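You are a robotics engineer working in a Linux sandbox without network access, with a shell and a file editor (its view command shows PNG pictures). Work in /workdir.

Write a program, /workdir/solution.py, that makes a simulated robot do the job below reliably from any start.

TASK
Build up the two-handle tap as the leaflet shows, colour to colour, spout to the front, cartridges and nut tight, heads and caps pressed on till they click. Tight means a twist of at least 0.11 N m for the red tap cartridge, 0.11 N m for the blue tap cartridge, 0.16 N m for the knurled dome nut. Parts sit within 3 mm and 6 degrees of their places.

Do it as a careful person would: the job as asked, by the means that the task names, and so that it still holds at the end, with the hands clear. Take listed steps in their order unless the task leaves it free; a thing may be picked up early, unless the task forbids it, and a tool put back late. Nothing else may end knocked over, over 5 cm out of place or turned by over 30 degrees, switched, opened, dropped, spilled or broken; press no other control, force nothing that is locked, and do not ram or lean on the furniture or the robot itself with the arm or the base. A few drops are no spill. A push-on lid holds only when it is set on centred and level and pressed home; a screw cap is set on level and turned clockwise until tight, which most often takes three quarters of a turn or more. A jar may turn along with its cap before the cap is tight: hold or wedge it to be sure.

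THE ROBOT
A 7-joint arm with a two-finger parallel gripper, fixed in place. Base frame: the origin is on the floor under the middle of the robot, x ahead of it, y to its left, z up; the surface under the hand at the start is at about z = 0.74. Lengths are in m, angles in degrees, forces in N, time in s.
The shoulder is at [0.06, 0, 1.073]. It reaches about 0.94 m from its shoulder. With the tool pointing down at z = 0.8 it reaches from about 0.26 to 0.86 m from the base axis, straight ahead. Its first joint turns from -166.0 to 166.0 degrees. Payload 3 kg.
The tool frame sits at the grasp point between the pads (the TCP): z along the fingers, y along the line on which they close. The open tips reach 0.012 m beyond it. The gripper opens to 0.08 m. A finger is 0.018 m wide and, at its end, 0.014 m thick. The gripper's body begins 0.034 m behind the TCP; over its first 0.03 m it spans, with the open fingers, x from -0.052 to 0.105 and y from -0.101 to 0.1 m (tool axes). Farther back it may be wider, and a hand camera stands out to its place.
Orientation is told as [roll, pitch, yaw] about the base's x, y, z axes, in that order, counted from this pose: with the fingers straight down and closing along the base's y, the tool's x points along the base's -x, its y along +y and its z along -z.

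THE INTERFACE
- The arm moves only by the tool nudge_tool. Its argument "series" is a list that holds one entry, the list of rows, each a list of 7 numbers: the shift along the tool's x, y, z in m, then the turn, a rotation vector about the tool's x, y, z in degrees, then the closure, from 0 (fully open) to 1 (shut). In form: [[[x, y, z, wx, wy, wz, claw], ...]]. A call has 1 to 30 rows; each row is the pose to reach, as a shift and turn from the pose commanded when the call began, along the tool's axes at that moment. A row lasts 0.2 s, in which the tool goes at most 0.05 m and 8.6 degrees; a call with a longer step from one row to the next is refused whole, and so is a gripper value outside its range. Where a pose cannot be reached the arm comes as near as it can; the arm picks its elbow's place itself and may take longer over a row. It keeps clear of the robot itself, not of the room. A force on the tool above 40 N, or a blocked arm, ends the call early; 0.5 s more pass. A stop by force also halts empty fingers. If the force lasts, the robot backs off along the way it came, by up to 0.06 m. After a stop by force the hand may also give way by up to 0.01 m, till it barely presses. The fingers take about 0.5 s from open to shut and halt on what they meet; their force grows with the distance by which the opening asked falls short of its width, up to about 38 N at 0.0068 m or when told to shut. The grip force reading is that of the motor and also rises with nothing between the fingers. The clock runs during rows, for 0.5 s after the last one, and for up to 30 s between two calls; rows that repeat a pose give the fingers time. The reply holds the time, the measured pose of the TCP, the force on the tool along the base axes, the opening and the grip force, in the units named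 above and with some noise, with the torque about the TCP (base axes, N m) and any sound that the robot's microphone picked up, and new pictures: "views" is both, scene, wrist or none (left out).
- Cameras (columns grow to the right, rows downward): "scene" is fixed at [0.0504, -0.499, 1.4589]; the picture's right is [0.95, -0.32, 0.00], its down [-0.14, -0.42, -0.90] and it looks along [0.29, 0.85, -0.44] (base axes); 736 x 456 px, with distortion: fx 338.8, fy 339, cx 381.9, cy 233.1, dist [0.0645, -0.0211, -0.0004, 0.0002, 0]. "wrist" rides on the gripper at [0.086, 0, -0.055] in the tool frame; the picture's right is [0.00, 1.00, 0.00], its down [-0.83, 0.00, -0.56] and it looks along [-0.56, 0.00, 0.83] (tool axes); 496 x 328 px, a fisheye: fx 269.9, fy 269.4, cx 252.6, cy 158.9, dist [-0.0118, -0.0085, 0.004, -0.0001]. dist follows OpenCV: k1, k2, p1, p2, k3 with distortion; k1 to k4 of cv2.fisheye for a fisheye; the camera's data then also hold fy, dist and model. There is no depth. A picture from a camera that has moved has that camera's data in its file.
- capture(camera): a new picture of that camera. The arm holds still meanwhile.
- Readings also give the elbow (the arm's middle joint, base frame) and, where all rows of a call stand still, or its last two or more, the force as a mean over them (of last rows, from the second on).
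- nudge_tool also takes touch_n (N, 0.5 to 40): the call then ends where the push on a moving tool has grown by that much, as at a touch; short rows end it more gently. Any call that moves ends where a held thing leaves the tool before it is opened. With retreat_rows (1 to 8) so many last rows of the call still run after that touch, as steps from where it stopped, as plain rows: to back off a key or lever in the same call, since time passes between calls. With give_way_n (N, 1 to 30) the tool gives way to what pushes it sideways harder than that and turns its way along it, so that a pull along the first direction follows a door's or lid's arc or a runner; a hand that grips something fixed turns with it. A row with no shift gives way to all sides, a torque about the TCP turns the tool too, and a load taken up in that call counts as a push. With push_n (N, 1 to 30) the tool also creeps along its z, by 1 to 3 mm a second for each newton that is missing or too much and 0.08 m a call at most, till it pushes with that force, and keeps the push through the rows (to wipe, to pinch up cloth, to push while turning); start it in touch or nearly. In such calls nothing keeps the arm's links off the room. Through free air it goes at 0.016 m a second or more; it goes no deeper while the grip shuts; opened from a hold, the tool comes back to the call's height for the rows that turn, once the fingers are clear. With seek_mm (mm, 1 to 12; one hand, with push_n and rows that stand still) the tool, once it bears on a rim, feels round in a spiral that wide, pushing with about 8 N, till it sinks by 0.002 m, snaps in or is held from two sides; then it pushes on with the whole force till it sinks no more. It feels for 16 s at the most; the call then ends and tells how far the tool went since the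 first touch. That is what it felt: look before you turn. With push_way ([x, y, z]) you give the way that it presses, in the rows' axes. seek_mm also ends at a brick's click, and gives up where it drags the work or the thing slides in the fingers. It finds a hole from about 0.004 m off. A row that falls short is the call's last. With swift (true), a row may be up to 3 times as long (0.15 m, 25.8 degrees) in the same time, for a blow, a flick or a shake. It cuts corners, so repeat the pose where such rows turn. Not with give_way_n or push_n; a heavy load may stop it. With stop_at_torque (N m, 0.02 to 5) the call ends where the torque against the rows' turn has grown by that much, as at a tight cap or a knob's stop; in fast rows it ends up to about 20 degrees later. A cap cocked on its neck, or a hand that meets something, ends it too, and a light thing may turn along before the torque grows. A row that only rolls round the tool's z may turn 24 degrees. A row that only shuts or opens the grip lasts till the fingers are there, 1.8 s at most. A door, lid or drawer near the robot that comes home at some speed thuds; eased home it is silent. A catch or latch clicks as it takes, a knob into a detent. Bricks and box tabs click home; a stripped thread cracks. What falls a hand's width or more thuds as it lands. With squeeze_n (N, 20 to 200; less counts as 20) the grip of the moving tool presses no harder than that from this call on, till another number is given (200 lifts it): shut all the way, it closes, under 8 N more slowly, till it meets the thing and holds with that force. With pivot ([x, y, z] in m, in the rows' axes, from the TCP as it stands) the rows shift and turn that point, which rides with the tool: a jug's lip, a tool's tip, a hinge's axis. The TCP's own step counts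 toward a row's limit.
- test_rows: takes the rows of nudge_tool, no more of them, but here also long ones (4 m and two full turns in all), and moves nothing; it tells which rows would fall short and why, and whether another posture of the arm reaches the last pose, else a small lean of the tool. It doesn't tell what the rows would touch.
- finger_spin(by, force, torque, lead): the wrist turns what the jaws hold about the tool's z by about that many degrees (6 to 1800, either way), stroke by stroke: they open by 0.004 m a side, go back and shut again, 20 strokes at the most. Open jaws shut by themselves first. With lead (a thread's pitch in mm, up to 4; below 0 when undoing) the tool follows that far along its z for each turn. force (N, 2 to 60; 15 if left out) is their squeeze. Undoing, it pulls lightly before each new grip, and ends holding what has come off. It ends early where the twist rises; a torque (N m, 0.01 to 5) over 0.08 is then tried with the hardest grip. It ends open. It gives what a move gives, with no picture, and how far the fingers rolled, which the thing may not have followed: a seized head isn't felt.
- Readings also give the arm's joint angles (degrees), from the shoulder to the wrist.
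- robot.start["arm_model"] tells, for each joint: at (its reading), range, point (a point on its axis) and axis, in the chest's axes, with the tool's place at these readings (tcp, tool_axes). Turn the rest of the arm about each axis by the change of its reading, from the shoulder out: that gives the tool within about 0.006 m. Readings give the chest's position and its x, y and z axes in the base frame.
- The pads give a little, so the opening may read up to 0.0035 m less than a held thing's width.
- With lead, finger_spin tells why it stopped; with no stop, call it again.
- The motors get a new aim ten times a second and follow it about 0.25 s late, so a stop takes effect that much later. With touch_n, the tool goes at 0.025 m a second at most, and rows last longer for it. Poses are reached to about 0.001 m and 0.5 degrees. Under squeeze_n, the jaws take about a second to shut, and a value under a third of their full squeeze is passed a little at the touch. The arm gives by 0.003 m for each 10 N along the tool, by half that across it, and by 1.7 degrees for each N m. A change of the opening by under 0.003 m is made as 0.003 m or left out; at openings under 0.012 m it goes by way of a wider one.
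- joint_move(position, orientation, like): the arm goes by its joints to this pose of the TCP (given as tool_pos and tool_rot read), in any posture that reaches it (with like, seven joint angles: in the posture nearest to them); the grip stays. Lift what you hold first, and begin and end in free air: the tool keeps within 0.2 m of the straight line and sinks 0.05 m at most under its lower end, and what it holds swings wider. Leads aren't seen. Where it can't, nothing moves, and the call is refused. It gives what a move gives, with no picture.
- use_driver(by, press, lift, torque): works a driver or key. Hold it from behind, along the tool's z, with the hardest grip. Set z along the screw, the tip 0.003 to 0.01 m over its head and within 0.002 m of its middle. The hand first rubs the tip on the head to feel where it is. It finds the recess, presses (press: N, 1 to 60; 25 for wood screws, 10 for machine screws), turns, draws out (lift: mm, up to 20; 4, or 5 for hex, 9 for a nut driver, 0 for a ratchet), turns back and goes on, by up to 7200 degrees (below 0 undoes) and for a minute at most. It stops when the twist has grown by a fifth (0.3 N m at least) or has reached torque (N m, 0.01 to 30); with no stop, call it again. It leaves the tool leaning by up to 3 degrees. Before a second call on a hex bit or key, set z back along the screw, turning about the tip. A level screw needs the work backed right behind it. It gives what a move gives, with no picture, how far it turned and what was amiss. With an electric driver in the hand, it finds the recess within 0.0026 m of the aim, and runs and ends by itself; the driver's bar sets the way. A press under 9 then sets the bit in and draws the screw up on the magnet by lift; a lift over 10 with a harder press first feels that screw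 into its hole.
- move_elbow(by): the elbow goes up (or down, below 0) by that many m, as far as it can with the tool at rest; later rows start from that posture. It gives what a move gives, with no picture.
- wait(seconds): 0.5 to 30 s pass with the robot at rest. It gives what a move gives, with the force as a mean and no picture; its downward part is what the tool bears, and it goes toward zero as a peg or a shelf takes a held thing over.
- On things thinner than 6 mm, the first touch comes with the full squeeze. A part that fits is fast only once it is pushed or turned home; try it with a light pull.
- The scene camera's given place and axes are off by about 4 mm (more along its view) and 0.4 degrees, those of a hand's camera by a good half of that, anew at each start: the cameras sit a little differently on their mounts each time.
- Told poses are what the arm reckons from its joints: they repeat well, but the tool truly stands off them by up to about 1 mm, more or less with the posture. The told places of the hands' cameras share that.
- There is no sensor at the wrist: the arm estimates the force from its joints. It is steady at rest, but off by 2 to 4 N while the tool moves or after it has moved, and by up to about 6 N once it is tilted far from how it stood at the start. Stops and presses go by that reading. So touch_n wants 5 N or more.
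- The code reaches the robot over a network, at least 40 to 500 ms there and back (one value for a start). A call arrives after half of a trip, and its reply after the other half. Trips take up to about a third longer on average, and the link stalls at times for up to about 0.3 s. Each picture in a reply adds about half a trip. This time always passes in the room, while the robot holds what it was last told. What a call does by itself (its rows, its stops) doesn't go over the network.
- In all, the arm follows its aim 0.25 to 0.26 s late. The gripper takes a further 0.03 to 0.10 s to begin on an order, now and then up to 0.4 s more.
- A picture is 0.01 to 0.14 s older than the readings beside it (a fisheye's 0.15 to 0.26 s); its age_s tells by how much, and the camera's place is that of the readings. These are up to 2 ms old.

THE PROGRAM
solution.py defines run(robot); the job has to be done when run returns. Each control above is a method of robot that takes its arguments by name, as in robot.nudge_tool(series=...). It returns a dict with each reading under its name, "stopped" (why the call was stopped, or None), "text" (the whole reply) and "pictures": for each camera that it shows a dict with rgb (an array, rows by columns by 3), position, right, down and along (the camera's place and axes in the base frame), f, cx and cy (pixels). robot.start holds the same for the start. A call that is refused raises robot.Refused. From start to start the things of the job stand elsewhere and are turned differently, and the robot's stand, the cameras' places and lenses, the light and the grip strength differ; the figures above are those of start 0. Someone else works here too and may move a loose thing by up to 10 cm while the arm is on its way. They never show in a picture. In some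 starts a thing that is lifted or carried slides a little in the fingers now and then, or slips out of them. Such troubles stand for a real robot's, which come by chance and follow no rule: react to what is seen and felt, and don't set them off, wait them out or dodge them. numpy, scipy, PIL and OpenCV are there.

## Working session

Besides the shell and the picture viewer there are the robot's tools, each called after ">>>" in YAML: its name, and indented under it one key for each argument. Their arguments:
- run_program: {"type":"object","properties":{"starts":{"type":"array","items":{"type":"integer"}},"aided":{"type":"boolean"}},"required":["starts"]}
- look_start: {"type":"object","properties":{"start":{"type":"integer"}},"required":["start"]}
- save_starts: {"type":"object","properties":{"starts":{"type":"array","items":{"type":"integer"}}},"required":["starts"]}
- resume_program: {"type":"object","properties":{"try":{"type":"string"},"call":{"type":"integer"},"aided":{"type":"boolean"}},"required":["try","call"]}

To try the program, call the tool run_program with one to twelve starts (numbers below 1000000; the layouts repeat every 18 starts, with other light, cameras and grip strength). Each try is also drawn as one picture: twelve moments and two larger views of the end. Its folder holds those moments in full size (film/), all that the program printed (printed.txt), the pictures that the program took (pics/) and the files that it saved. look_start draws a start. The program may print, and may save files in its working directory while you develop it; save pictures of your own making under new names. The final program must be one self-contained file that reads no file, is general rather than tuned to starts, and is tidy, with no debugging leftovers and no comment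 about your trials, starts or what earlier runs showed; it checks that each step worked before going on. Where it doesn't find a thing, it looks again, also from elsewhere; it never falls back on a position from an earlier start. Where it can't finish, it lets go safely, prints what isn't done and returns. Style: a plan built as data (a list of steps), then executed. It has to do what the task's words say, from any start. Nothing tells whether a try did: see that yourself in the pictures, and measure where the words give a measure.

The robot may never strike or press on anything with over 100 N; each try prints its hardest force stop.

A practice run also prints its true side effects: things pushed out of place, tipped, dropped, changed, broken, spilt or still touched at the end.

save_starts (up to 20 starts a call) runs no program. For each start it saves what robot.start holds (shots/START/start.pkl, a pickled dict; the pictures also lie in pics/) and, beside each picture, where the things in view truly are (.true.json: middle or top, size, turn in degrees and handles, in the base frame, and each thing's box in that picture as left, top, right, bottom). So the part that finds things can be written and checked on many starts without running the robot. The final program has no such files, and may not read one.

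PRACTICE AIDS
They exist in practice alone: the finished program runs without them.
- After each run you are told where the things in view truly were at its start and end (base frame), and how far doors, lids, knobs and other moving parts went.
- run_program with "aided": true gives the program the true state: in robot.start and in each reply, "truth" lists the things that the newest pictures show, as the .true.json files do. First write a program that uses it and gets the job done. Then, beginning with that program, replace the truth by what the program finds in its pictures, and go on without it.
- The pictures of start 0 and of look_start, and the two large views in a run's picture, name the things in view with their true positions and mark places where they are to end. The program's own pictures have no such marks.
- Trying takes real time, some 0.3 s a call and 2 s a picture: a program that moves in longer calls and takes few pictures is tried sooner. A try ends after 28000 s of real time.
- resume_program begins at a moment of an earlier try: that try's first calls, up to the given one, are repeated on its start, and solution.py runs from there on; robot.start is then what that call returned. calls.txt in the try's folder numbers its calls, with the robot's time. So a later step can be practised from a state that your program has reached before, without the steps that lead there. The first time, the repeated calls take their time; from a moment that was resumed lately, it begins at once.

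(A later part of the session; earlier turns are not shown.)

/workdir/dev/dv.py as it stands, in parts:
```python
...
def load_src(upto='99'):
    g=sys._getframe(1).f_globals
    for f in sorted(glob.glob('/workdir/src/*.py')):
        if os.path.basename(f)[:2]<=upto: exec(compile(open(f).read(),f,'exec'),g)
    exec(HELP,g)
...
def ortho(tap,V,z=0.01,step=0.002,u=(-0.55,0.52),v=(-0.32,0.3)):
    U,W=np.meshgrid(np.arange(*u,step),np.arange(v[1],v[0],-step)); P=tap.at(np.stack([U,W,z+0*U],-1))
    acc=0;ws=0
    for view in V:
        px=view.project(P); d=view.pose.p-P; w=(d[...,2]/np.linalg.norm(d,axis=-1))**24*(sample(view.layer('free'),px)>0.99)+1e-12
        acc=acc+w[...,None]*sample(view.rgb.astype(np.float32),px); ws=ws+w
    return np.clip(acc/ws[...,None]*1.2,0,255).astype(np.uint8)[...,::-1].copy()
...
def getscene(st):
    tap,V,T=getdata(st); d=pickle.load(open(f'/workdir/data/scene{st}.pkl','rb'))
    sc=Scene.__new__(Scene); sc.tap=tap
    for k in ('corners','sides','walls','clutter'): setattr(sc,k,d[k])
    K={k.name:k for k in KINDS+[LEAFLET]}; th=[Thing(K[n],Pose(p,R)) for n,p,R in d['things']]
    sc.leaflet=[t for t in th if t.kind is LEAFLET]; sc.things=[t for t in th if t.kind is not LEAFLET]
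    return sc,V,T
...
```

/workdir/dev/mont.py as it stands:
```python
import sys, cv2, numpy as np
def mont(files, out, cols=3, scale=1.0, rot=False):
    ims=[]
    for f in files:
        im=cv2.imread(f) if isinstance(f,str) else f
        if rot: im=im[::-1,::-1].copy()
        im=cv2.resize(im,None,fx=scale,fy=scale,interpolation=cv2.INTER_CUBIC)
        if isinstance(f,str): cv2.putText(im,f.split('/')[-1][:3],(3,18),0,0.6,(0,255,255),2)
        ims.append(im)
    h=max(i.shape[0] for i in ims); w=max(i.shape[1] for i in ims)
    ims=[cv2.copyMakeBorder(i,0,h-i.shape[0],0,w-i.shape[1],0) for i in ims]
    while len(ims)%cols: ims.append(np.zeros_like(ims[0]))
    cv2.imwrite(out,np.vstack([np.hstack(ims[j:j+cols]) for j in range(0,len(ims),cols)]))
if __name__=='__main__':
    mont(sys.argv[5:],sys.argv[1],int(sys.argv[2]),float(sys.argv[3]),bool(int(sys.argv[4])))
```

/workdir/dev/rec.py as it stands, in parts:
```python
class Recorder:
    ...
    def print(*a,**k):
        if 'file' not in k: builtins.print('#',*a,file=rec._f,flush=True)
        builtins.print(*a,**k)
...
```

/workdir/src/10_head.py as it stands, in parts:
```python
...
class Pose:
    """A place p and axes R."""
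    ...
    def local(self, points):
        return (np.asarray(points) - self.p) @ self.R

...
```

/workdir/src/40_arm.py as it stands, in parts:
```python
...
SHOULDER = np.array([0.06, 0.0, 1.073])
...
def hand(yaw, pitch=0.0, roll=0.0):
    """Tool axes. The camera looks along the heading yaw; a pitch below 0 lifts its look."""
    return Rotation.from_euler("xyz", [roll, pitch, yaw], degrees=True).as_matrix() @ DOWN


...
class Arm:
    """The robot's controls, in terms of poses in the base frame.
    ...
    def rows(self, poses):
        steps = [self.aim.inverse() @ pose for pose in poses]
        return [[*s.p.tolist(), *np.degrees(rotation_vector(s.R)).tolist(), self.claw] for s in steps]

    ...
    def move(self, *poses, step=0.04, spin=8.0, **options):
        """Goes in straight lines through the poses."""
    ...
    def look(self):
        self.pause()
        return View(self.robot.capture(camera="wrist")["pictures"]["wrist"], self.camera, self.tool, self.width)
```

```bash
cd /workdir; cat src/35_parts.py src/40_arm.py src/50_tap.py
```

```text
# ---------------------------------------------------------------- the tap and its parts

TABLE = 0.74


def sleeve(inner, outer, height):
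    return [(inner, 0), (outer, 0), (outer, height), (inner, height)]


BOSSES = [Lathe(sleeve(10, 15.7, 14.8), [1, 2, 3], [1], at=(u, 0, 44)) for u in (-90, 90)]
POST = Lathe([(0, 0), (10.7, 0), (10.7, 47.9), (9.3, 49.2), (5.5, 49.2), (5.5, 61.6), (4.7, 62.4), (0, 62.4)],
             [1, 2, 6], [1], at=(0, 0, 44))
MARKS = [Box((u - 18.3, -42.4, 18), (u + 18.3, -31.6, 18)) for u in (-90, 90)]
TAP = Shape(*BOSSES, POST, *MARKS)
TAP_BODY = Shape(*BOSSES, POST, Box((-140, -45, 0), (140, 45, 18)), Box((-118, -29, 18), (118, 29, 44)))


def patch(xs, ys, z):
    return np.array(list(itertools.product(xs, ys, [z])), float)


def stack(*points):
    return np.concatenate(points)


def sheath(path, radius):
    """Points round a line of points."""
    return stack(*(p + ring(radius, 0, 6) @ swing(Z, q - p).T for p, q in zip(path[:-1], path[1:])))


def lying(yaws, pitch=0, roll=0, low=0, high=0):
    """Ways to rest: axes, and the lowest and highest place of the origin."""
    return [(turn(Z, yaw) @ turn(Y, pitch) @ turn(X, roll), low * MM, max(low, high) * MM) for yaw in yaws]


UPRIGHT = lying([0])
SLIDING, TURNING, TUMBLING = np.array([[1, 1, 0, 0, 0, 0], [1, 1, 0, 0, 0, 1], [1, 1, 1, 1, 1, 1]])


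class Kind:
    """A kind of loose thing, and how it is told in pictures.

    probes are (colour, weight, points in mm); the very first point is the one searched for.
    freedom tells which shifts and turns of its pose are open.
    """

    def __init__(self, name, count, shape, probes, rests=UPRIGHT, freedom=SLIDING):
        self.name, self.count, self.shape, self.rests, self.freedom = name, count, shape, rests, freedom
        self.probes = [(colour, weight, np.array(points, float) * MM) for colour, weight, points in probes]
        low, high = shape.skin.min(0), shape.skin.max(0)
        self.middle, self.size = (low + high) / 2, np.linalg.norm(high - low) / 2
        self.round = len(shape.pieces) == 1 and isinstance(shape.pieces[0], Lathe)
        self.ends = np.array([0 * Z, high[2] * Z] if self.round else [low, high])


BASE_RING = Kind(
    "base ring", 2, Shape(Lathe([(16.1, 0), (25, 0), (25, 6.5), (22.5, 8), (16.1, 8)], [0, 1, 2, 4], [1])),
    [("grey", 1, ring(20, 8, 16)), ("table", 0.5, ring(8, 4, 6)), ("grey", -0.5, ring(31, 6, 12))])
GLIDE_RING = Kind(
    "glide ring", 2, Shape(Lathe(sleeve(11.3, 18, 5), [0, 1, 2, 3], [1])),
    [("grey", 1, ring(14.6, 4, 12)), ("table", 0.5, ring(4, 4, 4)), ("grey", -0.5, ring(23, 4, 12))])
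SHROUD = Kind(
    "shroud", 2, Shape(Lathe([(19, 0), (20.5, 0), (20, 18), (18, 25), (13.2, 32), (7.8, 32), (7.8, 28)], [1, 4, 5], [1, 2, 3])),
    [("grey", 1, ring(11, 32, 12)), ("dark", 0.5, ring(3, 32, 4)), ("grey", -0.5, ring(25, 28, 12))])
NUT = Kind(
    "dome nut", 1, Shape(Lathe([(0, 0), (18, 0), (18, 14), (15.7, 19), (9, 22.5), (0, 23.5)], [1, 2], [1, 2])),
    [("grey", 1.5, stack(ring(3, 20, 3), ring(11, 20, 9))), ("dark", -0.5, ring(3, 24, 4)), ("grey", -0.5, ring(22, 20, 12))])
HEAD_SHAPE = Shape(Lathe([(0, 0), (22, 0), (22, 25), (19, 28), (8.8, 28), (8.8, 21), (0, 21)], [1, 3, 4], [1],
                         marks=[(22, 15.3), (22, 23.3)]))
CAP_SHAPE = Shape(Lathe([(0, 0), (7.6, 0), (7.6, 6.6), (11, 6.6), (11, 12.8), (6, 14.2), (0, 14.5)], [1, 3, 4], [1, 3]))
CARTRIDGE_SHAPE = Shape(Lathe([(0, 0), (9.3, 0), (9.3, 13.5), (12, 13.5), (12, 16), (10.3, 16), (10.3, 29.5), (7.1, 29.5),
                               (7.1, 40), (4, 40), (4, 53.5), (0, 53.5)], [1, 3, 4, 7, 8, 10], [1, 5, 7, 9]))
HEAD, CAP, CARTRIDGE = {}, {}, {}
for hue, other in (("red", "blue"), ("blue", "red")):
    HEAD[hue] = Kind(f"{hue} head", 1, HEAD_SHAPE, [
        ("grey", 1.3, stack(ring(17, 28, 12), ring(4, 28, 3))), ("grey", -0.5, ring(28, 28, 12)),
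        (hue, 1, ring(22, 20, 16)), (other, -1, ring(22, 20, 16))])
    CAP[hue] = Kind(f"{hue} cap", 1, CAP_SHAPE, [
        (hue, 1.5, stack(ring(2, 12, 2), ring(7, 12, 8))), (hue, -1, ring(16, 12, 12))])
    CARTRIDGE[hue] = Kind(f"{hue} cartridge", 1, CARTRIDGE_SHAPE, [
        ("brass", 1, line((0, 0, 20), (0, 0, 14), 3)), (hue, 1.5, line((0, 0, 33), (0, 0, 37), 3)),
        (other, -1.5, line((0, 0, 33), (0, 0, 37), 3)), ("brass", 0.3, line((0, 0, 46), (0, 0, 51), 3)),
        ("brass", -0.5, stack(ring(17, 20, 6), ring(13, 40, 6)))],
        lying([0], low=3) + lying(range(0, 360, 10), 102, low=14.6), TURNING)

SPOUT_PATH = np.array([(18, 0, 19), (40, 0, 19), (136, 0, 68), (160.3, 0, 68), (167.5, 0, 53.5), (167.5, 0, 47)])
SPOUT = Kind(
    "spout", 1, Shape(Lathe(sleeve(11.5, 18, 39), [0, 1, 2, 3], [1]), Tube(SPOUT_PATH, 8.5),
                      Lathe(sleeve(0, 10.2, 18), [1], [1], at=(167.5, 0, 29))),
    [("grey", 1.1, stack([(88, 0, 43.5)], line(*SPOUT_PATH[1:3], 12), SPOUT_PATH[3:], [(28, 0, 19)])),
     ("grey", 0.4, stack(ring(14, 36, 8), ring(8, 20, 3))),
     ("grey", -0.7, sheath(line(*SPOUT_PATH[1:3], 25), 18))],
    [rest for way in ((0, 0, 14), (12, 0, 4), (17, 0, 18), (14, 25, 8, 20), (14, -25, 8, 20), (2, 80, 12, 24), (2, -80, 12, 24))
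     for rest in lying(range(0, 360, 6), *way)], TUMBLING)
BLOCK = Kind(
    "valve block", 1, Shape(Box((-50, -28, 0), (50, 28, 16))),
    [("wood", 1.5, stack(patch([0], [0], 16), patch([-44, -15, 15, 44], [-22, 22], 16))),
     ("wood", -1, stack(patch([-40, 0, 40], [-37, 37], 16), patch([-59, 59], [-20, 0, 20], 16)))],
    lying(range(0, 180, 6)), TURNING)
REST = Kind(
    "spout rest", 1, Shape(Box((-30, -77, 0), (30, 106, 14)), Box((-22, -106, 0), (22, -77, 46)),
                           Lathe(sleeve(0, 9.5, 18), [2], [1], at=(0, 82, 14))),
    [("wood", 1.5, stack(patch([-23, 23], range(0, 101, 33), 12), patch([-23, 23], [-35, -70], 12), patch([-15, 15], [-85, -100], 44))),
     ("wood", -1, stack(patch([-39, 39], range(-100, 101, 40), 12), patch([-20, 20], [115], 12)))],
    lying(range(0, 360, 5)), TURNING)
LEAFLET = Kind(
    "leaflet", 1, Shape(Box((-210, 0, 0), (210, 328, 0), spacing=10)),
    [("table", 1, patch([-190, -160, 160, 190], [-4], 6)), ("table", 1, patch([-222, 222], [0, 15], 0)),
     ("table", -1, patch(range(-200, 201, 50), [12], 0)), ("table", -1, patch([-200, 200], [12, 30, 60], 0))],
    lying(range(-20, 21, 2), roll=54), TURNING)
KINDS = [BLOCK, REST, SPOUT, BASE_RING, GLIDE_RING, SHROUD, NUT, *CARTRIDGE.values(), *HEAD.values(), *CAP.values()]


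# ---------------------------------------------------------------- the arm

DOWN = np.diag([-1.0, 1.0, -1.0])
SHOULDER = np.array([0.06, 0.0, 1.073])
OPEN = 0.08
TOUCH = 8
CAMERA, CAMERA_LOOK = np.array([0.086, 0, -0.055]), unit([-0.56, 0, 0.83])


def hand(yaw, pitch=0.0, roll=0.0):
    """Tool axes. The camera looks along the heading yaw; a pitch below 0 lifts its look."""
    return Rotation.from_euler("xyz", [roll, pitch, yaw], degrees=True).as_matrix() @ DOWN


def rotation_vector(R):
    return Rotation.from_matrix(R).as_rotvec()


def lean_and_spin(tool):
    """The tool's axes as a lean from straight down and a yaw, within the range of the last joint."""
    lean = swing(-Z, tool.axis)
    middle = heading(tool.p - SHOULDER) + 45
    return rotation_vector(lean), middle + wrap(heading(lean.T @ tool.R[:, 1]) - 90 - middle)


def between(a, b, step, spin):
    """Poses from a (left out) to b, at most step and spin apart."""
    (lean_a, yaw_a), (lean_b, yaw_b) = lean_and_spin(a), lean_and_spin(b)
    degrees = np.hypot(np.degrees(np.linalg.norm(lean_b - lean_a)), yaw_b - yaw_a) * (1 + 0.2 * np.linalg.norm(lean_a + lean_b))
    count = int(max(1, np.ceil(np.linalg.norm(b.p - a.p) / step), np.ceil(degrees / spin)))
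    return [Pose(a.p + (b.p - a.p) * t, twist(lean_a + (lean_b - lean_a) * t) @ hand(yaw_a + (yaw_b - yaw_a) * t))
            for t in np.arange(1, count + 1) / count]


def wrist_centre(tool):
    """Where the forearm ends when it leans toward the shoulder."""
    flange = tool.p - 0.207 * tool.axis
    home = SHOULDER - flange
    return flange + 0.088 * unit(home - (home @ tool.axis) * tool.axis)


def reachable(tool, spare=0.008):
    spin = wrap(lean_and_spin(tool)[1] - heading(tool.p - SHOULDER) - 45)
    return 0.24 < np.linalg.norm(wrist_centre(tool) - SHOULDER) < 0.719 - spare and abs(spin) < 140


def viewpoint(target, yaw, pitch, distance):
    """The tool pose from which the hand's camera looks at the target."""
    R = hand(yaw, pitch)
    return Pose(target - R @ (CAMERA + distance * CAMERA_LOOK), R)


class Arm:
    """The robot's controls, in terms of poses in the base frame.

    tool is the measured pose and aim the commanded one, which rows start from.
    """

    def __init__(self, robot):
        self.robot, self.claw, self.camera = robot, 0.0, Camera()
        self.read(robot.start)

    def read(self, reply, aim=None):
        roll, pitch, yaw = reply["tool_rot"]
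        self.tool = Pose(reply["tool_pos"], hand(yaw, pitch, roll))
        self.width, self.force = reply["gripper_width"], np.array(reply["wrist_force"])
        self.stopped, self.text = reply["stopped"], reply["text"]
        self.aim = aim if aim and not self.stopped else self.tool
        self.reply = reply

    def rows(self, poses):
        steps = [self.aim.inverse() @ pose for pose in poses]
        return [[*s.p.tolist(), *np.degrees(rotation_vector(s.R)).tolist(), self.claw] for s in steps]

    def follow(self, poses, **options):
        """Runs through the poses, a row each; false where a call was stopped."""
        for i in range(0, len(poses), 30):
            part = poses[i:i + 30]
            self.read(self.robot.nudge_tool(series=[self.rows(part)], **options), part[-1])
            if self.stopped:
                return False
        return True

    def trust(self, share):
        """In free air the measured pose tells where the commanded one has drifted to."""
        off = self.aim.inverse() @ self.tool
        self.aim = self.aim @ Pose(share * off.p, twist(share * rotation_vector(off.R)))

    def move(self, *poses, step=0.04, spin=8.0, **options):
        """Goes in straight lines through the poses."""
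        way = []
        for a, b in zip((self.aim,) + poses, poses):
            way += way[-1:] + between(a, b, step, spin)
        done = self.follow(way, **options)
        self.trust(0.4)
        return done

    def settle(self, pose, within=0.35 * MM):
        """Steps up and back until the joints' friction leaves the tool straight over the pose."""
        for _ in range(5):
            if np.linalg.norm((self.tool.p - pose.p)[:2]) < within or self.stopped:
                break
            self.follow([pose.raised(1.5 * MM), pose, pose], touch_n=TOUCH)
            self.trust(0.6)

    def grip(self, width, **options):
        self.claw = float(np.clip(1 - width / OPEN, 0, 1))
        self.follow([self.aim], **options)

    def pause(self, seconds=0.5):
        self.read(self.robot.wait(seconds=seconds), self.aim)

    def look(self):
        self.pause()
        return View(self.robot.capture(camera="wrist")["pictures"]["wrist"], self.camera, self.tool, self.width)


# ---------------------------------------------------------------- finding the tap

def tap_colour_spots():
    """(colour, weight, points in the tap's frame) by which the bare tap is known."""
    turns = np.arange(4) * np.pi / 2
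    spots = [("brass", 1.0, [(u + 12 * np.cos(t), 12 * np.sin(t), z) for t in turns for z in (49, 57)])
             for u in (-90, 90)]
    spots += [("brass", 1.5, [(a, a, z) for a in (-4, 4) for z in (54, 69, 84, 99)]),
              ("red", 1.0, [(-90 + u, -37, 18) for u in (-12, 0, 12)]),
              ("blue", 0.7, [(90 + u, -37, 18) for u in (-12, 0, 12)]),
              ("dark", 1.0, [(u, -43, 18) for u in (-130, -50, -20, 20, 50, 130)]
               + [(u, v, 18) for u in (-133, 133) for v in (-20, 20)])]
    return [(colour, weight, np.array(points) * MM) for colour, weight, points in spots]


def guess_tap(views):
    """Rough poses of the tap from its colours, each with its merit, the best first."""
    spots = tap_colour_spots()
    maps = [{colour: cv2.GaussianBlur(cv2.dilate(view.layer(colour), np.ones((3, 3))), (0, 0), 1)
             for colour, _, _ in spots} for view in views]

    def merit(tries):
        c, s = np.cos(tries[:, 2:]), np.sin(tries[:, 2:])
        total = np.zeros((len(views), len(tries)))
        for colour, weight, points in spots:
            u, v, z = points.T
            places = np.stack([tries[:, :1] + c * u - s * v, tries[:, 1:2] + s * u + c * v, TABLE + z + 0 * c], -1)
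            for i, view in enumerate(views):
                total[i] += weight * sample(maps[i][colour], view.project(places)).mean(1)
        return (total.max(0) + total.sum(0)) / 2

    seeds = np.concatenate([view.on_level(view.blobs("brass"), TABLE + 0.05) for view in views])
    tries = np.array([(x - u * np.cos(t), y - u * np.sin(t), t) for x, y, _ in seeds if np.hypot(x, y) < 1.1
                      for u in (-0.09, 0.09) for t in np.radians(np.arange(0, 360, 4))])
    if not len(tries):
        return []
    tries = tries[np.argsort(-merit(tries))[:20]]
    moves = np.array(list(itertools.product((-1, 0, 1), repeat=3))) * [MM, MM, 0.01]
    for size in (8, 4, 4, 2, 2, 1, 1):
        near = tries[:, None] + size * moves
        tries = near[np.arange(len(near)), merit(near.reshape(-1, 3)).reshape(len(near), -1).argmax(1)]
    found = []
    for worth, (x, y, t) in sorted(zip(merit(tries), tries.tolist()), reverse=True):
        pose = Pose([x, y, TABLE], turn(Z, np.degrees(t)))
        if all(np.linalg.norm(pose.at(0.1 * X) - other.at(0.1 * X)) > 0.04 for _, other in found):
            found.append((worth, pose))
    return found


def calibrate(views, guess):
    """The tap's pose and the hand's camera, from views of the tap, and the worst agreement."""
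    def mount_of(x):
        return Pose(x[4:7], twist(x[7:10]))

    def tap_of(x):
        return guess.turned(twist(x[3] * Z)).shifted(x[:3])

    def place(x, view):
        return view.pose @ (view.told @ mount_of(x)).inverse() @ tap_of(x)

    spread = [0.005, 0.005, 0.001, 0.02, 0.003, 0.003, 0.004, 0.005, 0.005, 0.005]
    results = []
    for reaches in ((10, 7, 5, 3, 2, 1.5, 1.5, 1.5), (5, 5, 4, 3, 2, 1.5, 1.5, 1.5)):
        x = fit(TAP, views, place, spread, reaches)
        results.append((min(agreement(TAP, place(x, view), view)[0] for view in views), x))
    worst, x = max(results, key=lambda result: result[0])
    before = tap_of(x).at(np.array(list(itertools.product(np.arange(-0.2, 0.2, 0.01), np.arange(-0.2, -0.06, 0.01), [0]))))
    tints = np.concatenate([view.read("tint", before)[view.read("free", before) > 0.99] for view in views])
    return tap_of(x), Camera(mount_of(x), np.median(tints, 0)[:2]), worst
```

```bash
cd /workdir; cat src/55_find.py src/60_scene.py; cat dev/dv.py dev/rec.py dev/mk.sh dev/s1.py dev/p6.py
```

```text
# ---------------------------------------------------------------- finding the loose things

class Volume:
    """The colours that several views give to the cells of a box over the table.

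    'solid' is low where any view sees the table through the cell.
    """

    CELL = np.array([2, 2, 4]) * MM
    COLOURS = ("table", "grey", "wood", "brass", "red", "blue", "dark")

    def __init__(self, views, frame, low, high, height=0.1):
        self.frame, self.low = frame, np.array([*low, 0])
        rough = np.ceil((np.subtract(high, low)) / (4 * self.CELL[:2])).astype(int)
        ticks = [self.low[i] + (np.arange(rough[i]) * 4 + 1.5) * self.CELL[i] for i in (0, 1)]
        ground = np.stack([*np.meshgrid(*ticks, indexing="ij"), np.zeros(rough)], -1)
        size = (4 * rough[::-1]).tolist()
        stacks = [np.dstack([view.layer(c) for c in self.COLOURS] + [np.ones(view.rgb.shape[:2], np.float32)])
                  * view.layer("free")[..., None] for view in views]
        levels = []
        for z in np.arange(0, height + MM, self.CELL[2]):
            points, total, through = frame.at(ground + z * Z), 0, 0
            for view, colours in zip(views, stacks):
                sight = view.pose.p - points
                worth = ramp(unit(sight)[..., 2], 0.35, 0.6) * ramp(np.linalg.norm(sight, axis=-1), 0.6, 0.35)
                px = cv2.resize(view.project(points).astype(np.float32), size)
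                seen = cv2.remap(colours, px, None, cv2.INTER_LINEAR)
                through = np.maximum(through, seen[..., 0])
                total = total + seen * cv2.resize(worth.astype(np.float32), size)[..., None]
            mean = total[..., :-1] / (total[..., -1:] + 0.05)
            solid = (1 - through) * (total[..., -1] > 0.3)
            levels.append((np.dstack([mean, solid]) * 255).astype(np.uint8))
        self.cells = dict(zip(self.COLOURS + ("solid",), np.stack(levels, 2).transpose(3, 0, 1, 2).copy()))
        self.shape = self.cells["solid"].shape

    def index(self, points):
        """Cell numbers of points given in the volume's frame."""
        index = np.rint((points - self.low) / self.CELL).astype(np.int32)
        return tuple(np.clip(index[..., i], 0, self.shape[i] - 1) for i in range(3))

    def footprint(self, points, margin):
        """The cells of the ground plan under the given points, widened by margin."""
        plan = np.zeros(self.shape[:2], np.uint8)
        cells = np.rint((self.frame.local(points) - self.low) / self.CELL).astype(np.int32)
        cv2.fillConvexPoly(plan, cv2.convexHull(cells[:, 1::-1].copy()), 1)
        return cv2.distanceTransform(1 - plan, cv2.DIST_L2, 3) * self.CELL[0] <= margin

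    def table_corners(self):
        """The corners of the part of the table that the volume covers."""
        plan = cv2.morphologyEx((self.cells["table"][..., 0] > 128).astype(np.uint8), cv2.MORPH_OPEN, np.ones((5, 5)))
        _, labels, stats, _ = cv2.connectedComponentsWithStats(plan)
        large = 1 + np.flatnonzero(stats[1:, cv2.CC_STAT_AREA] > 0.1 * stats[1:, cv2.CC_STAT_AREA].max())
        corners = cv2.boxPoints(cv2.minAreaRect(np.argwhere(np.isin(labels, large)).astype(np.float32)))
        return self.frame.at(self.low + np.pad(corners, ((0, 0), (0, 1))) * self.CELL)

    def clutter(self, allowed):
        """Points on upright blocks that enclose whatever else stands where allowed[u, v] is true."""
        solid = (self.cells["solid"] > 128) & allowed[..., None]
        plan = cv2.morphologyEx(solid[..., 1:6].any(2).astype(np.uint8), cv2.MORPH_OPEN, np.ones((3, 3)))
        count, labels, stats, _ = cv2.connectedComponentsWithStats(cv2.morphologyEx(plan, cv2.MORPH_CLOSE, np.ones((5, 5))))
        points = [np.zeros((0, 3))]
        for k in range(1, count):
            if stats[k, cv2.CC_STAT_AREA] > 40:
                top = np.flatnonzero(solid[labels == k].sum(0) > 8).max(initial=1) * self.CELL[2]
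                outline = max(cv2.findContours((labels == k).astype(np.uint8), cv2.RETR_EXTERNAL, cv2.CHAIN_APPROX_NONE)[0], key=len)
                rim, lid = outline[::3, 0, ::-1], np.argwhere(labels[::4, ::4] == k) * 4
                points += [np.pad(cells * self.CELL[:2], ((0, 0), (0, 1)), constant_values=z)
                           for cells, z in [(lid, top)] + [(rim, z) for z in np.arange(top, 0, -0.01)]]
        return self.frame.at(self.low + np.concatenate(points))

    def merit(self, kind, p, R):
        """How well the colours suit things at the places p with the axes R, in the volume's frame."""
        return sum(weight * self.cells[colour][self.index(p[..., None, :] + points @ np.swapaxes(R, -1, -2))].mean(-1)
                   for colour, weight, points in kind.probes) / 255

    def search(self, kind, allowed, wanted):
        """The likeliest poses of a kind of thing, where allowed[u, v] is true, with their merits."""
        colour, _, (anchor, *_) = kind.probes[0]
        cells = self.cells[colour][::2, ::2] * allowed[::2, ::2, None]
        strong = cells > 140
        if len(kind.rests) > 100:
            strong &= cells > cv2.blur(self.cells[colour][::2, ::2], (11, 11)) + 50.0
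        seeds = self.low + np.argwhere(strong) * [2, 2, 1] * self.CELL
        places, axes, merits = [], [], []
        for R, low, high in kind.rests:
            p = seeds - R @ anchor
            p = p[(p[:, 2] > low - 2.1 * MM) & (p[:, 2] < high + 2.1 * MM)]
            p[:, 2] = np.clip(p[:, 2], low, high)
            merit = self.merit(kind, p, R)
            best = np.argsort(-merit)[:2000 // len(kind.rests) + 10]
            places += list(p[best])
            axes += [R] * len(best)
            merits += list(merit[best])
        if not places:
            return []
        merits = np.array(merits)
        ends = np.array(places)[:, None] + kind.ends @ np.swapaxes(axes, 1, 2)
        found = []
        while len(found) < wanted and merits.max() > 0.4:
            k = merits.argmax()
            found.append(self.climb(kind, Pose(places[k], axes[k])))
            merits[np.linalg.norm(ends - ends[k], axis=-1).max(1) < 0.01 + 0.15 * kind.size] = 0
        return found

    def climb(self, kind, pose):
        dice = np.random.default_rng(0)
        for size in np.array([4, 4, 3, 3, 2, 2, 1.5, 1]) * MM:
            change = dice.normal(size=(250, 6)) * kind.freedom * size
            R = Rotation.from_rotvec(change[:, 3:] / kind.size * [2, 2, 1]).as_matrix() @ pose.R
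            p = pose.at(kind.middle) + change[:, :3] - R @ kind.middle
            merit = self.merit(kind, p, R)
            best = np.argsort(-merit)[:8]
            mean = Rotation.from_matrix(R[best]).mean().as_matrix()
            pose = Pose((p + R @ kind.middle)[best].mean(0) - mean @ kind.middle, mean)
        return float(self.merit(kind, pose.p, pose.R)), self.frame @ pose


def best_views(kind, pose, views, count=4):
    """The views that show a thing largest and with the least of it hidden."""
    points = pose.at(kind.shape.skin[::max(1, len(kind.shape.skin) // 60)])
    worths = []
    for view in views:
        sight = view.pose.p - pose.at(kind.middle)
        share = np.mean(view.read("free", points) > 0.99)
        worths.append((share > 0.3) * share ** 2 * ramp(unit(sight)[2], 0.3, 0.7) / np.linalg.norm(sight))
    return [views[k] for k in np.argsort(worths)[::-1][:count] if worths[k] > 0.4 * max(worths)]


def refine(kind, pose, views, freedom=None, size=3 * MM, reaches=(4, 3, 2, 1.5, 1.5)):
    """The pose near the given one in which the thing's edges lie on the pictures', and their agreement."""
    free = np.flatnonzero(kind.freedom if freedom is None else freedom)

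    def place(x, view=None):
        change = np.zeros(6)
        change[free] = x
        return pose.turned(twist(change[3:]), pose.at(kind.middle)).shifted(change[:3])

    if not views:
        return pose, 0.0
    pose = place(fit(kind.shape, views, place, np.repeat([size, size / kind.size], 3)[free], reaches))
    scores, shares = np.array([agreement(kind.shape, pose, view) for view in views]).T
    return pose, float(scores @ shares / (shares.sum() + 0.05))


class Thing:
    """One thing in the room. It is loose until it is on the tap."""

    def __init__(self, kind, pose):
        self.kind, self.pose, self.loose = kind, pose, True

    @property
    def middle(self):
        return self.pose.at(self.kind.middle)

    @property
    def skin(self):
        return self.pose.at(self.kind.shape.skin)

    def overlaps(self, other):
        a, b = sorted((self, other), key=lambda thing: thing.kind.size)
        if {a.kind, b.kind} == {SPOUT, REST} or b.kind is BLOCK and a.kind in CARTRIDGE.values():
            return False
        apart = cKDTree(b.skin).query(a.skin[::3])[0]
        return np.mean(apart < 4 * MM) > 0.3 or b.kind.round and np.linalg.norm(a.middle - b.middle) < 0.6 * b.kind.size


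def detect(volume, views, wanted, allowed, known=()):
    """Things of the wanted kinds (a kind is listed as often as it is wanted), the clearest first."""
    tries = []
    for kind in dict.fromkeys(wanted):
        for merit, pose in volume.search(kind, allowed, wanted.count(kind) + 4):
            pose, fits = refine(kind, pose, best_views(kind, pose, views))
            if merit > 1.0 and merit + fits > 1.55:
                tries.append((min(merit, 1.5) + fits, Thing(kind, pose)))
    wanted, found = list(wanted), []
    for worth, thing in sorted(tries, key=lambda t: -t[0]):
        if thing.kind in wanted and not any(thing.overlaps(other) for other in (*known, *found)):
            wanted.remove(thing.kind)
            found.append(thing)
            thing.worth = worth
    return found


# ---------------------------------------------------------------- the room and what the hand may touch

def hand_boxes(width):
    """Boxes round the hand, in the tool frame, each widened by the room that it wants."""
    w = width / MM / 2
    fingers = [((-9.5, w, -6), (9.5, w + 14.5, 12), 0.5), ((-10, w + 5, -14), (10, w + 22, -6), 1.5),
               ((-11, w + 10, -34), (11, w + 27, -14), 2)]
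    boxes = fingers + [((a[0], -b[1], a[2]), (b[0], -a[1], b[2]), room) for a, b, room in fingers] + [
        ((-21, -102, -50), (21, 102, -33), 1.5), ((-34, -104, -105), (36, 104, -47), 3),
        ((-52, -22, -72), (-20, 17, -43), 2), ((78, -14, -75), (95, 14, -47), 3),
        ((70, -15, -100), (105, 15, -55), 3), ((30, -20, -110), (80, 20, -72), 3),
        ((-45, -45, -150), (45, 45, -105), 5), ((-58, -58, -280), (58, 58, -150), 8)]
    return np.array([(np.subtract(a, room), np.add(b, room)) for a, b, room in boxes]) * MM


def box_corners(boxes):
    return np.array([corner for box in boxes for corner in itertools.product(*box.T)])


def box_gap(points, boxes, far):
    """The least distance of the points from the boxes, up to far; below 0 inside."""
    low, high = boxes[:, 0], boxes[:, 1]
    points = points[np.all((points > low.min(0) - far) & (points < high.max(0) + far), 1)]
    return np.maximum(low - points[:, None], points[:, None] - high).max(2).min(initial=far)


class Obstacles:
    """Points and planes to keep clear of. A plane is (point, normal toward the free side)."""

    FAR = 0.02

    def __init__(self, points, planes):
        self.points = points
        self.normals = np.array([normal for _, normal in planes])
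        self.offsets = np.array([point @ normal for point, normal in planes])

    def gap(self, pose, boxes, corners):
        planes = (pose.at(corners) @ self.normals.T - self.offsets).min()
        return planes if planes < 0 else min(planes, box_gap(pose.local(self.points), boxes, self.FAR))

    def hand_gap(self, tool, width):
        boxes = hand_boxes(width)
        return self.gap(tool, boxes, box_corners(boxes))

    def load_gap(self, kind, pose):
        boxes = np.array([[piece.skin().min(0), piece.skin().max(0)] for piece in kind.shape.pieces])
        return self.gap(pose, boxes, box_corners(boxes))


class Scene:
    """The tap, the table with its walls, the things on it and the clutter that is no part of the job."""

    AREA = (-0.52, -0.36), (0.52, 0.32)

    def __init__(self, tap, views):
        self.tap = tap
        volume = Volume(views, tap, *self.AREA)
        self.corners = volume.table_corners()
        middle = self.corners.mean(0)
        sides = [((a + b) / 2, unit(middle - (a + b) / 2)) for a, b in zip(self.corners, np.roll(self.corners, 1, 0))]
        front = min(range(4), key=lambda k: np.linalg.norm(sides[k][0] - SHOULDER))
        self.sides, self.walls = sides, sides[:front] + sides[front + 1:]
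        self.leaflet = detect(volume, views, [LEAFLET], volume.footprint(tap.at(patch([-0.3, 0.3], [0.04, 0.2], 0)), 0))
        self.things = detect(volume, views, [kind for kind in KINDS for _ in range(kind.count)], self.open_table(volume))
        unknown = self.open_table(volume) & volume.footprint(middle + 0.96 * (self.corners - middle), 0)
        for thing in self.things:
            unknown &= ~volume.footprint(thing.skin, 0.01)
        self.clutter = volume.clutter(unknown)

    def open_table(self, volume):
        allowed = volume.footprint(self.corners, 0) & ~volume.footprint(self.tap.at(TAP_BODY.skin), 0)
        for leaflet in self.leaflet:
            allowed &= ~volume.footprint(leaflet.skin, 0.004)
        return allowed

    def obstacles(self, without=(), also=()):
        things = [thing for thing in (*self.leaflet, *self.things, *also) if thing not in without]
        points = np.concatenate([self.tap.at(TAP_BODY.skin), self.clutter] + [thing.skin for thing in things])
        return Obstacles(points, [(self.tap.p, Z), *self.walls])
import pickle,glob,sys,time,json,os
sys.path.insert(0,'/workdir/dev')
from mont import mont
def load_src(upto='99'):
    g=sys._getframe(1).f_globals
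    for f in sorted(glob.glob('/workdir/src/*.py')):
        if os.path.basename(f)[:2]<=upto: exec(compile(open(f).read(),f,'exec'),g)
    exec(HELP,g)
HELP='''
def rot_of(rpy): return Rotation.from_euler('xyz', rpy, degrees=True).as_matrix() @ np.diag([-1.0,1,-1])
def mkview(r,cam=None): return View(r['pictures']['wrist'],cam or Camera(),Pose(r['tool_pos'],rot_of(r['tool_rot'])),r['gripper_width'])
def overlay(view,items,half=None,size=420,gain=1.5,centre=None):
    px=[view.project(p.at(s.edges(view,p)[0])) for s,p in items]
    allp=np.concatenate(px) if px else np.array([centre])
    c=(allp.min(0)+allp.max(0))/2 if centre is None else np.array(centre); half=half or (allp.max(0)-allp.min(0)).max()*0.6+6
    k=size/(2*half); M=np.array([[k,0,size/2-k*c[0]],[0,k,size/2-k*c[1]]])
    im=cv2.warpAffine(np.clip(view.rgb[:,:,::-1]*gain,0,255).astype(np.uint8),M,(size,size),flags=cv2.INTER_CUBIC)
    for q,col in zip(px,itertools.cycle([(0,255,0),(255,0,255),(0,255,255)])):
        for p in q@M[:,:2].T+M[:,2]: cv2.circle(im,(int(p[0]*16),int(p[1]*16)),16,col,-1,cv2.LINE_AA,4)
    return im
'''
HELP+='''
def getdata(st):
    d=pickle.load(open(f'/workdir/data/{st}.pkl','rb')); m=Camera(Pose(*d['mount']),d.get('tint',(-0.1,0.04)))
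    return Pose(*d['tap']),[mkview(r,m) for r in d['replies']],d['truth']
def ortho(tap,V,z=0.01,step=0.002,u=(-0.55,0.52),v=(-0.32,0.3)):
    U,W=np.meshgrid(np.arange(*u,step),np.arange(v[1],v[0],-step)); P=tap.at(np.stack([U,W,z+0*U],-1))
    acc=0;ws=0
    for view in V:
        px=view.project(P); d=view.pose.p-P; w=(d[...,2]/np.linalg.norm(d,axis=-1))**24*(sample(view.layer('free'),px)>0.99)+1e-12
        acc=acc+w[...,None]*sample(view.rgb.astype(np.float32),px); ws=ws+w
    return np.clip(acc/ws[...,None]*1.2,0,255).astype(np.uint8)[...,::-1].copy()
'''
HELP+='''
def getscene(st):
    tap,V,T=getdata(st); d=pickle.load(open(f'/workdir/data/scene{st}.pkl','rb'))
    sc=Scene.__new__(Scene); sc.tap=tap
    for k in ('corners','sides','walls','clutter'): setattr(sc,k,d[k])
    K={k.name:k for k in KINDS+[LEAFLET]}; th=[Thing(K[n],Pose(p,R)) for n,p,R in d['things']]
    sc.leaflet=[t for t in th if t.kind is LEAFLET]; sc.things=[t for t in th if t.kind is not LEAFLET]
    return sc,V,T
TNAME={'shroud':'valve shroud','dome nut':'knurled dome nut','spout':'swivel spout','leaflet':'tap leaflet'}
for h in ('red','blue'): TNAME.update({f'{h} head':f'{h} tap head',f'{h} cap':f'{h} index cap',f'{h} cartridge':f'{h} tap cartridge'})
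np.set_printoptions(precision=2,suppress=True,linewidth=200)
'''


class Recorder:
    SKIP=('time','tool_pos','tool_rot','wrist_force','wrist_torque','gripper_width','gripper_force','joint angles','elbow','chest position','chest axes',"joints allow a turn about the tool's z of",'truth')
    def __init__(self,robot):
        self._r=robot; self.start=robot.start; self.Refused=robot.Refused; self._n=0; self._f=open('trace.txt','w'); self._pics=[]; self._last=robot.start
    def note(self,*a):
        print('#',*a,file=self._f,flush=True)
    def __getattr__(self,name):
        def call(**kw):
            try: r=getattr(self._r,name)(**kw)
            except Exception as e:
                print(name,'REFUSED',e,file=self._f,flush=True); raise
            self._n+=1
            a={k:(f'{len(v[0])}rows claw{v[0][-1][6]:.2f}' if k=='series' else v) for k,v in kw.items()}
            extra=' | '.join(l for l in r.get('text','').split('\n') if l.split(':')[0] not in self.SKIP)[:400]
            s=''
            if 'tool_pos' in r:
                self._last=r
                s=f"t{r['time']} p{r['tool_pos']} r{r['tool_rot']} F{r['wrist_force']} Tz{r['wrist_torque'][2]} w{r['gripper_width']} j{[round(j) for j in r['joint angles']]}"
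            if r.get('pictures'):
                self._pics.append((self._n,{**{k:v for k,v in self._last.items() if k!='pictures'},**r})); extra=f'pic {len(self._pics)-1}'
            print(self._n,name,*(f'{k}={v}' for k,v in a.items()),s,extra,file=self._f,flush=True)
            return r
        return call
_run=run
def run(robot):
    import pickle,builtins
    rec=Recorder(robot); global print
    def print(*a,**k):
        if 'file' not in k: builtins.print('#',*a,file=rec._f,flush=True)
        builtins.print(*a,**k)
    try: _run(rec)
    finally: pickle.dump(dict(start=robot.start,pics=rec._pics,dump=globals().get('DUMP')),open('rec.pkl','wb'))
#!/bin/bash
# usage: mk.sh upto extra files...
cd /workdir; up=$1; shift
: > solution.py
for f in src/*.py; do b=$(basename $f); if [[ ! "${b:0:2}" > "$up" ]]; then cat $f >> solution.py; fi; done
for f in "$@"; do echo >> solution.py; cat $f >> solution.py; done
python -c "import ast;ast.parse(open('solution.py').read())" && wc -l solution.py
def run(robot):
    a=Arm(robot)
    LOG.append(('start',robot.start)); global QUIET; QUIET=True
    tap0 = tap_guesses([View(p) for p in a.robot.start['pictures'].values()])[0][1]
    LOG.append(('tap_pose',(tap0.p,tap0.R)))
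    ty = heading(tap0.R[:,1])
    def shoot(name,target,yaw,pitch,d):
        for k in range(8):
            p=viewpoint(target,yaw,pitch-5*k,d)
            if reachable(p): break
        else:
            print('skip',name,target,yaw); return
        top=max(a.aim.p[2],p.p[2])
        a.move(Pose([*a.aim.p[:2],top],a.aim.R),Pose([*p.p[:2],top],p.R),p,step=0.048); 
        if a.stopped: say(a,'STOP')
        snap(a,name)
    try:
        c=tap0.at([0,0,0.05])
        for yaw,pitch,d in ((0,0,.3),(-60,0,.22),(0,12,.2),(45,0,.2),(30,-20,.22),(-30,-20,.22)):
            shoot('tap',c,ty+yaw,pitch,d)
        for (u,v),yaw,pitch,d in (((0.25,-0.05),-70,5,0.36),((0.25,-0.05),-15,5,0.36),((0.22,-0.12),-45,28,0.33),((0,-0.17),0,25,0.33),((-0.22,-0.17),0,25,0.33),
            ((-0.33,-0.1),60,15,0.36),((-0.33,0.08),35,12,0.39),((-0.3,0.08),-10,22,0.39),((-0.3,-0.06),-55,10,0.38),((-0.1,-0.1),0,0,0.38)):
            shoot('survey',tap0.at([u,v,0]),ty+yaw,pitch,d)
    finally:
        savelog()
from dv import *
load_src('60')
np.set_printoptions(precision=2,suppress=True,linewidth=200)
NAME={'shroud':'valve shroud','dome nut':'knurled dome nut','spout':'swivel spout','leaflet':'tap leaflet'}
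for h in ('red','blue'): NAME.update({f'{h} head':f'{h} tap head',f'{h} cap':f'{h} index cap',f'{h} cartridge':f'{h} tap cartridge'})
out=[]
for st in map(int,sys.argv[1:]):
    tap,V,T=getdata(st); t0=time.time()
    sc=Scene(tap,V[:1]+V[6:]); s=f'== {st} {time.time()-t0:.0f}s n={len(sc.things)} table {(tap.local(sc.corners)[:,:2]*1e3).round(0).tolist()}'
    for t in sc.leaflet+sc.things:
        d=min([np.linalg.norm(t.middle-u['centre']) for u in T if u['name']==NAME.get(t.kind.name,t.kind.name)],default=9)
        if d>0.0025 or t.worth<1.8: s+=f' | {t.kind.name} {t.worth:.2f} d{d*1e3:.1f}'
    print(s,flush=True)
    im=ortho(tap,V[:1]+V[6:])
    def draw(P,col):
        for u,v,z in tap.local(P): 
            x,y=int((u+0.55)/0.002),int((0.3-v)/0.002)
            if 0<=x<im.shape[1] and 0<=y<im.shape[0]: im[y,x]=col
    draw(sc.clutter,(0,0,255))
    for t in sc.things+sc.leaflet: draw(t.skin,(0,255,0))
    cv2.putText(im,str(st),(3,18),0,0.6,(0,255,255),2); out.append(im)
    pickle.dump(dict(corners=sc.corners,sides=sc.sides,walls=sc.walls,clutter=sc.clutter,things=[(t.kind.name,t.pose.p,t.pose.R) for t in sc.leaflet+sc.things]),open(f'data/scene{st}.pkl','wb'))
mont(out,f'dev/m{sys.argv[1]}.png',3,1)
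```

View /workdir/start0/pics/000_scene.png

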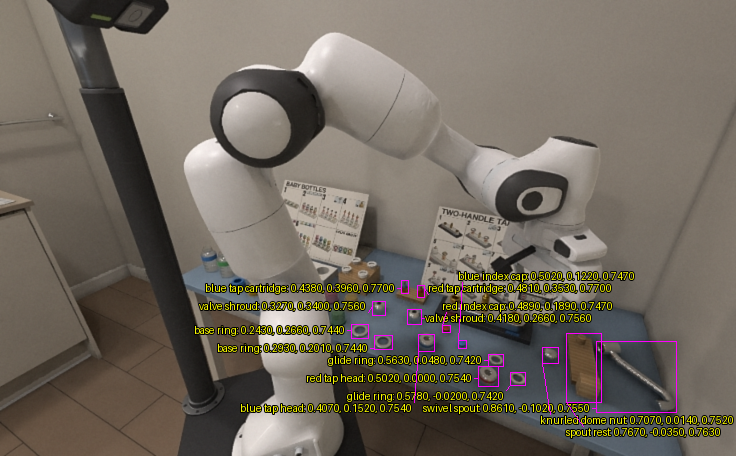

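```bash
cd /workdir; ls dev/*.png runs | head -80; python - <<'E'
import sys; sys.path.insert(0,'dev')
from dv import *
load_src('60')
out=[]
for st in range(18):
    sc,V,T=getscene(st)
    im=ortho(sc.tap,V[:1]+V[6:],u=(-0.5,0.46),v=(-0.3,0.28))
    sh=sc.tap.local(SHOULDER)
    cv2.putText(im,f'{st} sh({sh[0]:.2f},{sh[1]:.2f})',(3,18),0,0.6,(0,255,255),2); out.append(im)
mont(out[:9],'dev/a.png',3,1); mont(out[9:],'dev/b.png',3,1)
print(T[0].keys()); print([ (t['name']) for t in T])
E
```

```text
dev/m.png
dev/m0.png
dev/m2.png
dev/m9.png
dev/scene_a.png
dev/scene_b.png
dev/scene_c.png
dev/vol.png
dev/wrist_a.png
dev/wrist_b.png

runs:
002_start8
003_start8
004_start8
005_start8
006_start8
007_start0
007_start6
007_start8
008_start9
009_start9
010_start9
011_start9
012_start9
013_start9
014_start0
014_start11
015_start1
015_start2
015_start3
015_start4
015_start5
015_start6
015_start7
015_start8
016_start10
016_start12
016_start13
016_start14
016_start15
016_start16
016_start17
016_start9
017_start3
018_start3
019_start3
dict_keys(['name', 'centre', 'size', 'yaw', 'tilt', 'foot_top_z'])
['base ring', 'valve shroud', 'base ring', 'valve shroud', 'glide ring', 'glide ring', 'swivel spout', 'red tap cartridge', 'red tap head', 'red index cap', 'blue tap cartridge', 'blue tap head', 'blue index cap', 'knurled dome nut', 'tap leaflet', 'valve block', 'spout rest', 'vent tube', 'vent tube', 'green teat cover']
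```

View /workdir/dev/a.png

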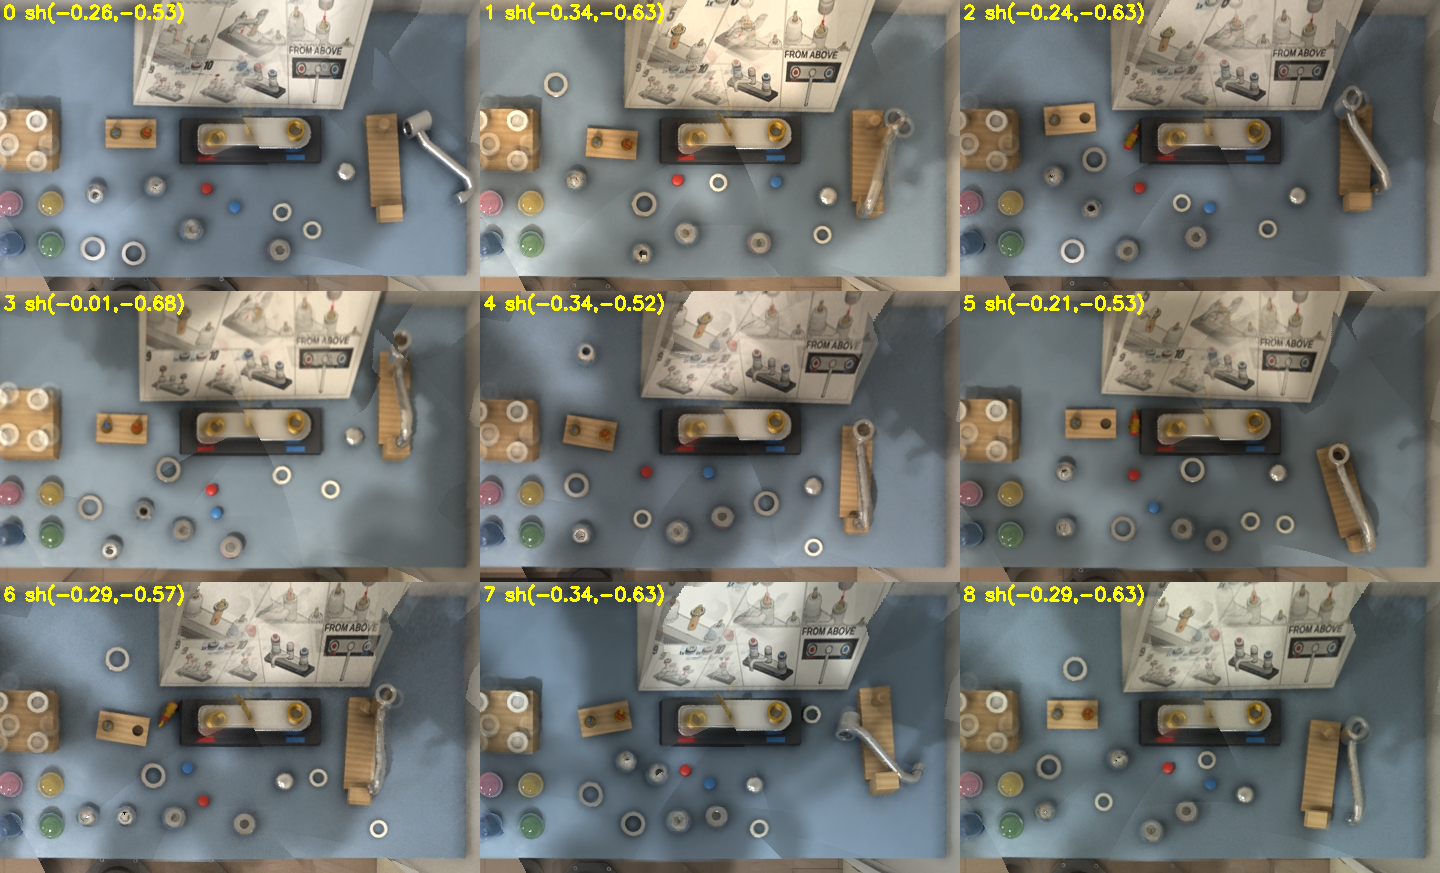

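View /workdir/dev/b.png

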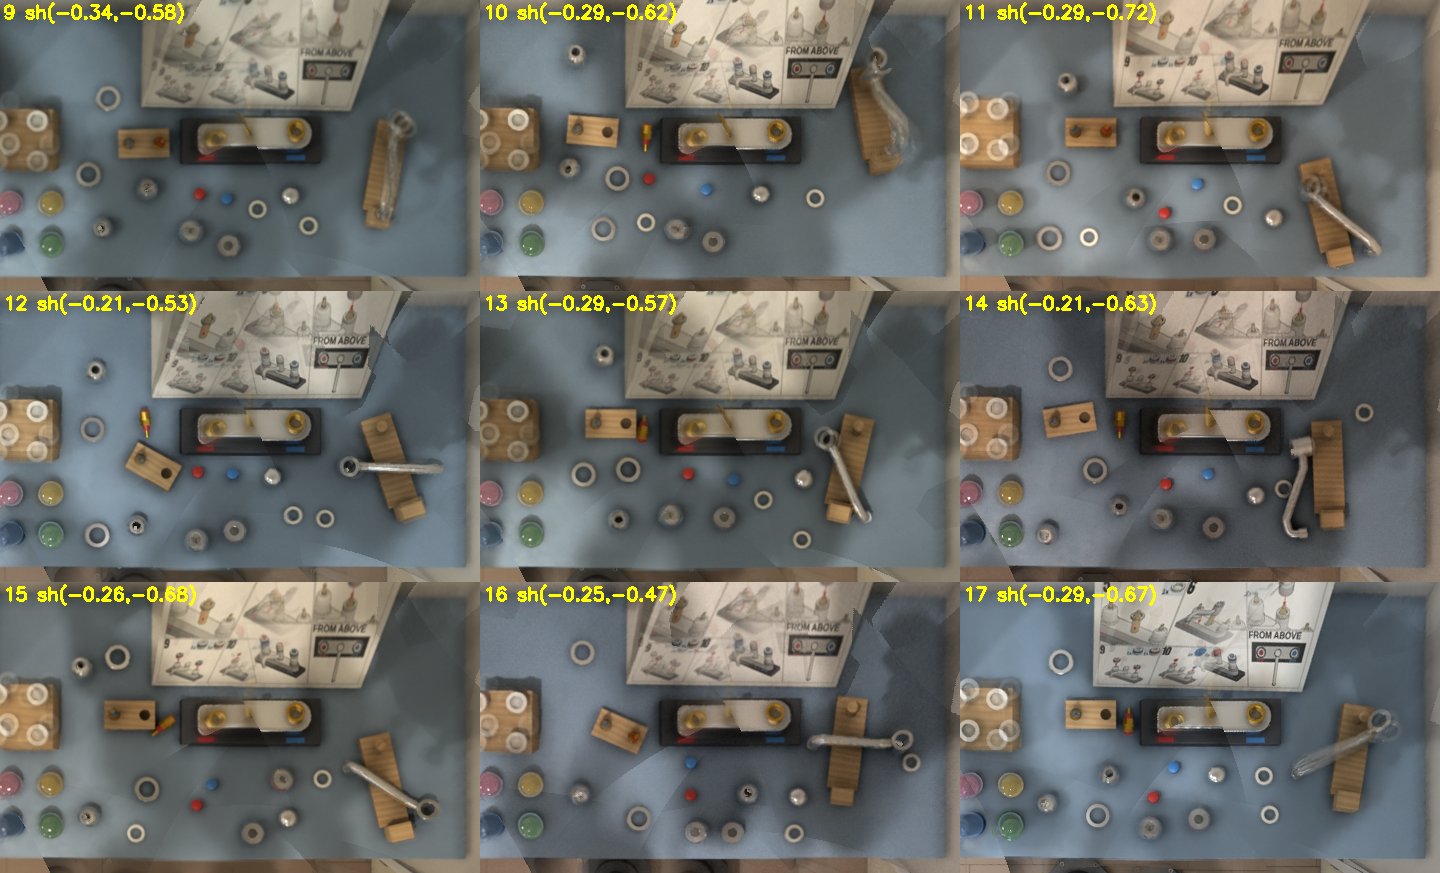

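```bash
cd /workdir; cat > dev/t1.py <<'E'
def run(robot):
    import time
    a=Arm(robot)
    def t(name,poses):
        t0=time.time(); r=robot.test_rows(series=[a.rows(poses)]); print(name,round(time.time()-t0,2),{k:v for k,v in r.items() if k!='pictures'})
    t('ok',[Pose([0.6,0,0.9],hand(20))])
    t('far',[Pose([0.6,0,0.9],hand(20)),Pose([0.9,0,0.9],hand(20)),Pose([0.6,0,0.9],hand(20))])
    t('j6',[Pose([0.6,0,0.9],hand(0,-30)),Pose([0.55,0,0.9],hand(0,-65))])
    t('j7',[Pose([0.6,0,0.9],hand(y)) for y in (-40,-80,-120,-160)])
    t0=time.time(); a.move(Pose([0.6,0,1.0],hand(60))); print(time.time()-t0,a.reply['time'],a.text)
    t0=time.time(); a.move(Pose([0.6,0,1.0],hand(-60)),Pose([0.6,0,1.0],hand(60))); print(time.time()-t0,a.reply['time'])
    t0=time.time(); a.look(); print(time.time()-t0)
E
dev/mk.sh 40 dev/t1.py
```

```text
658 solution.py
```

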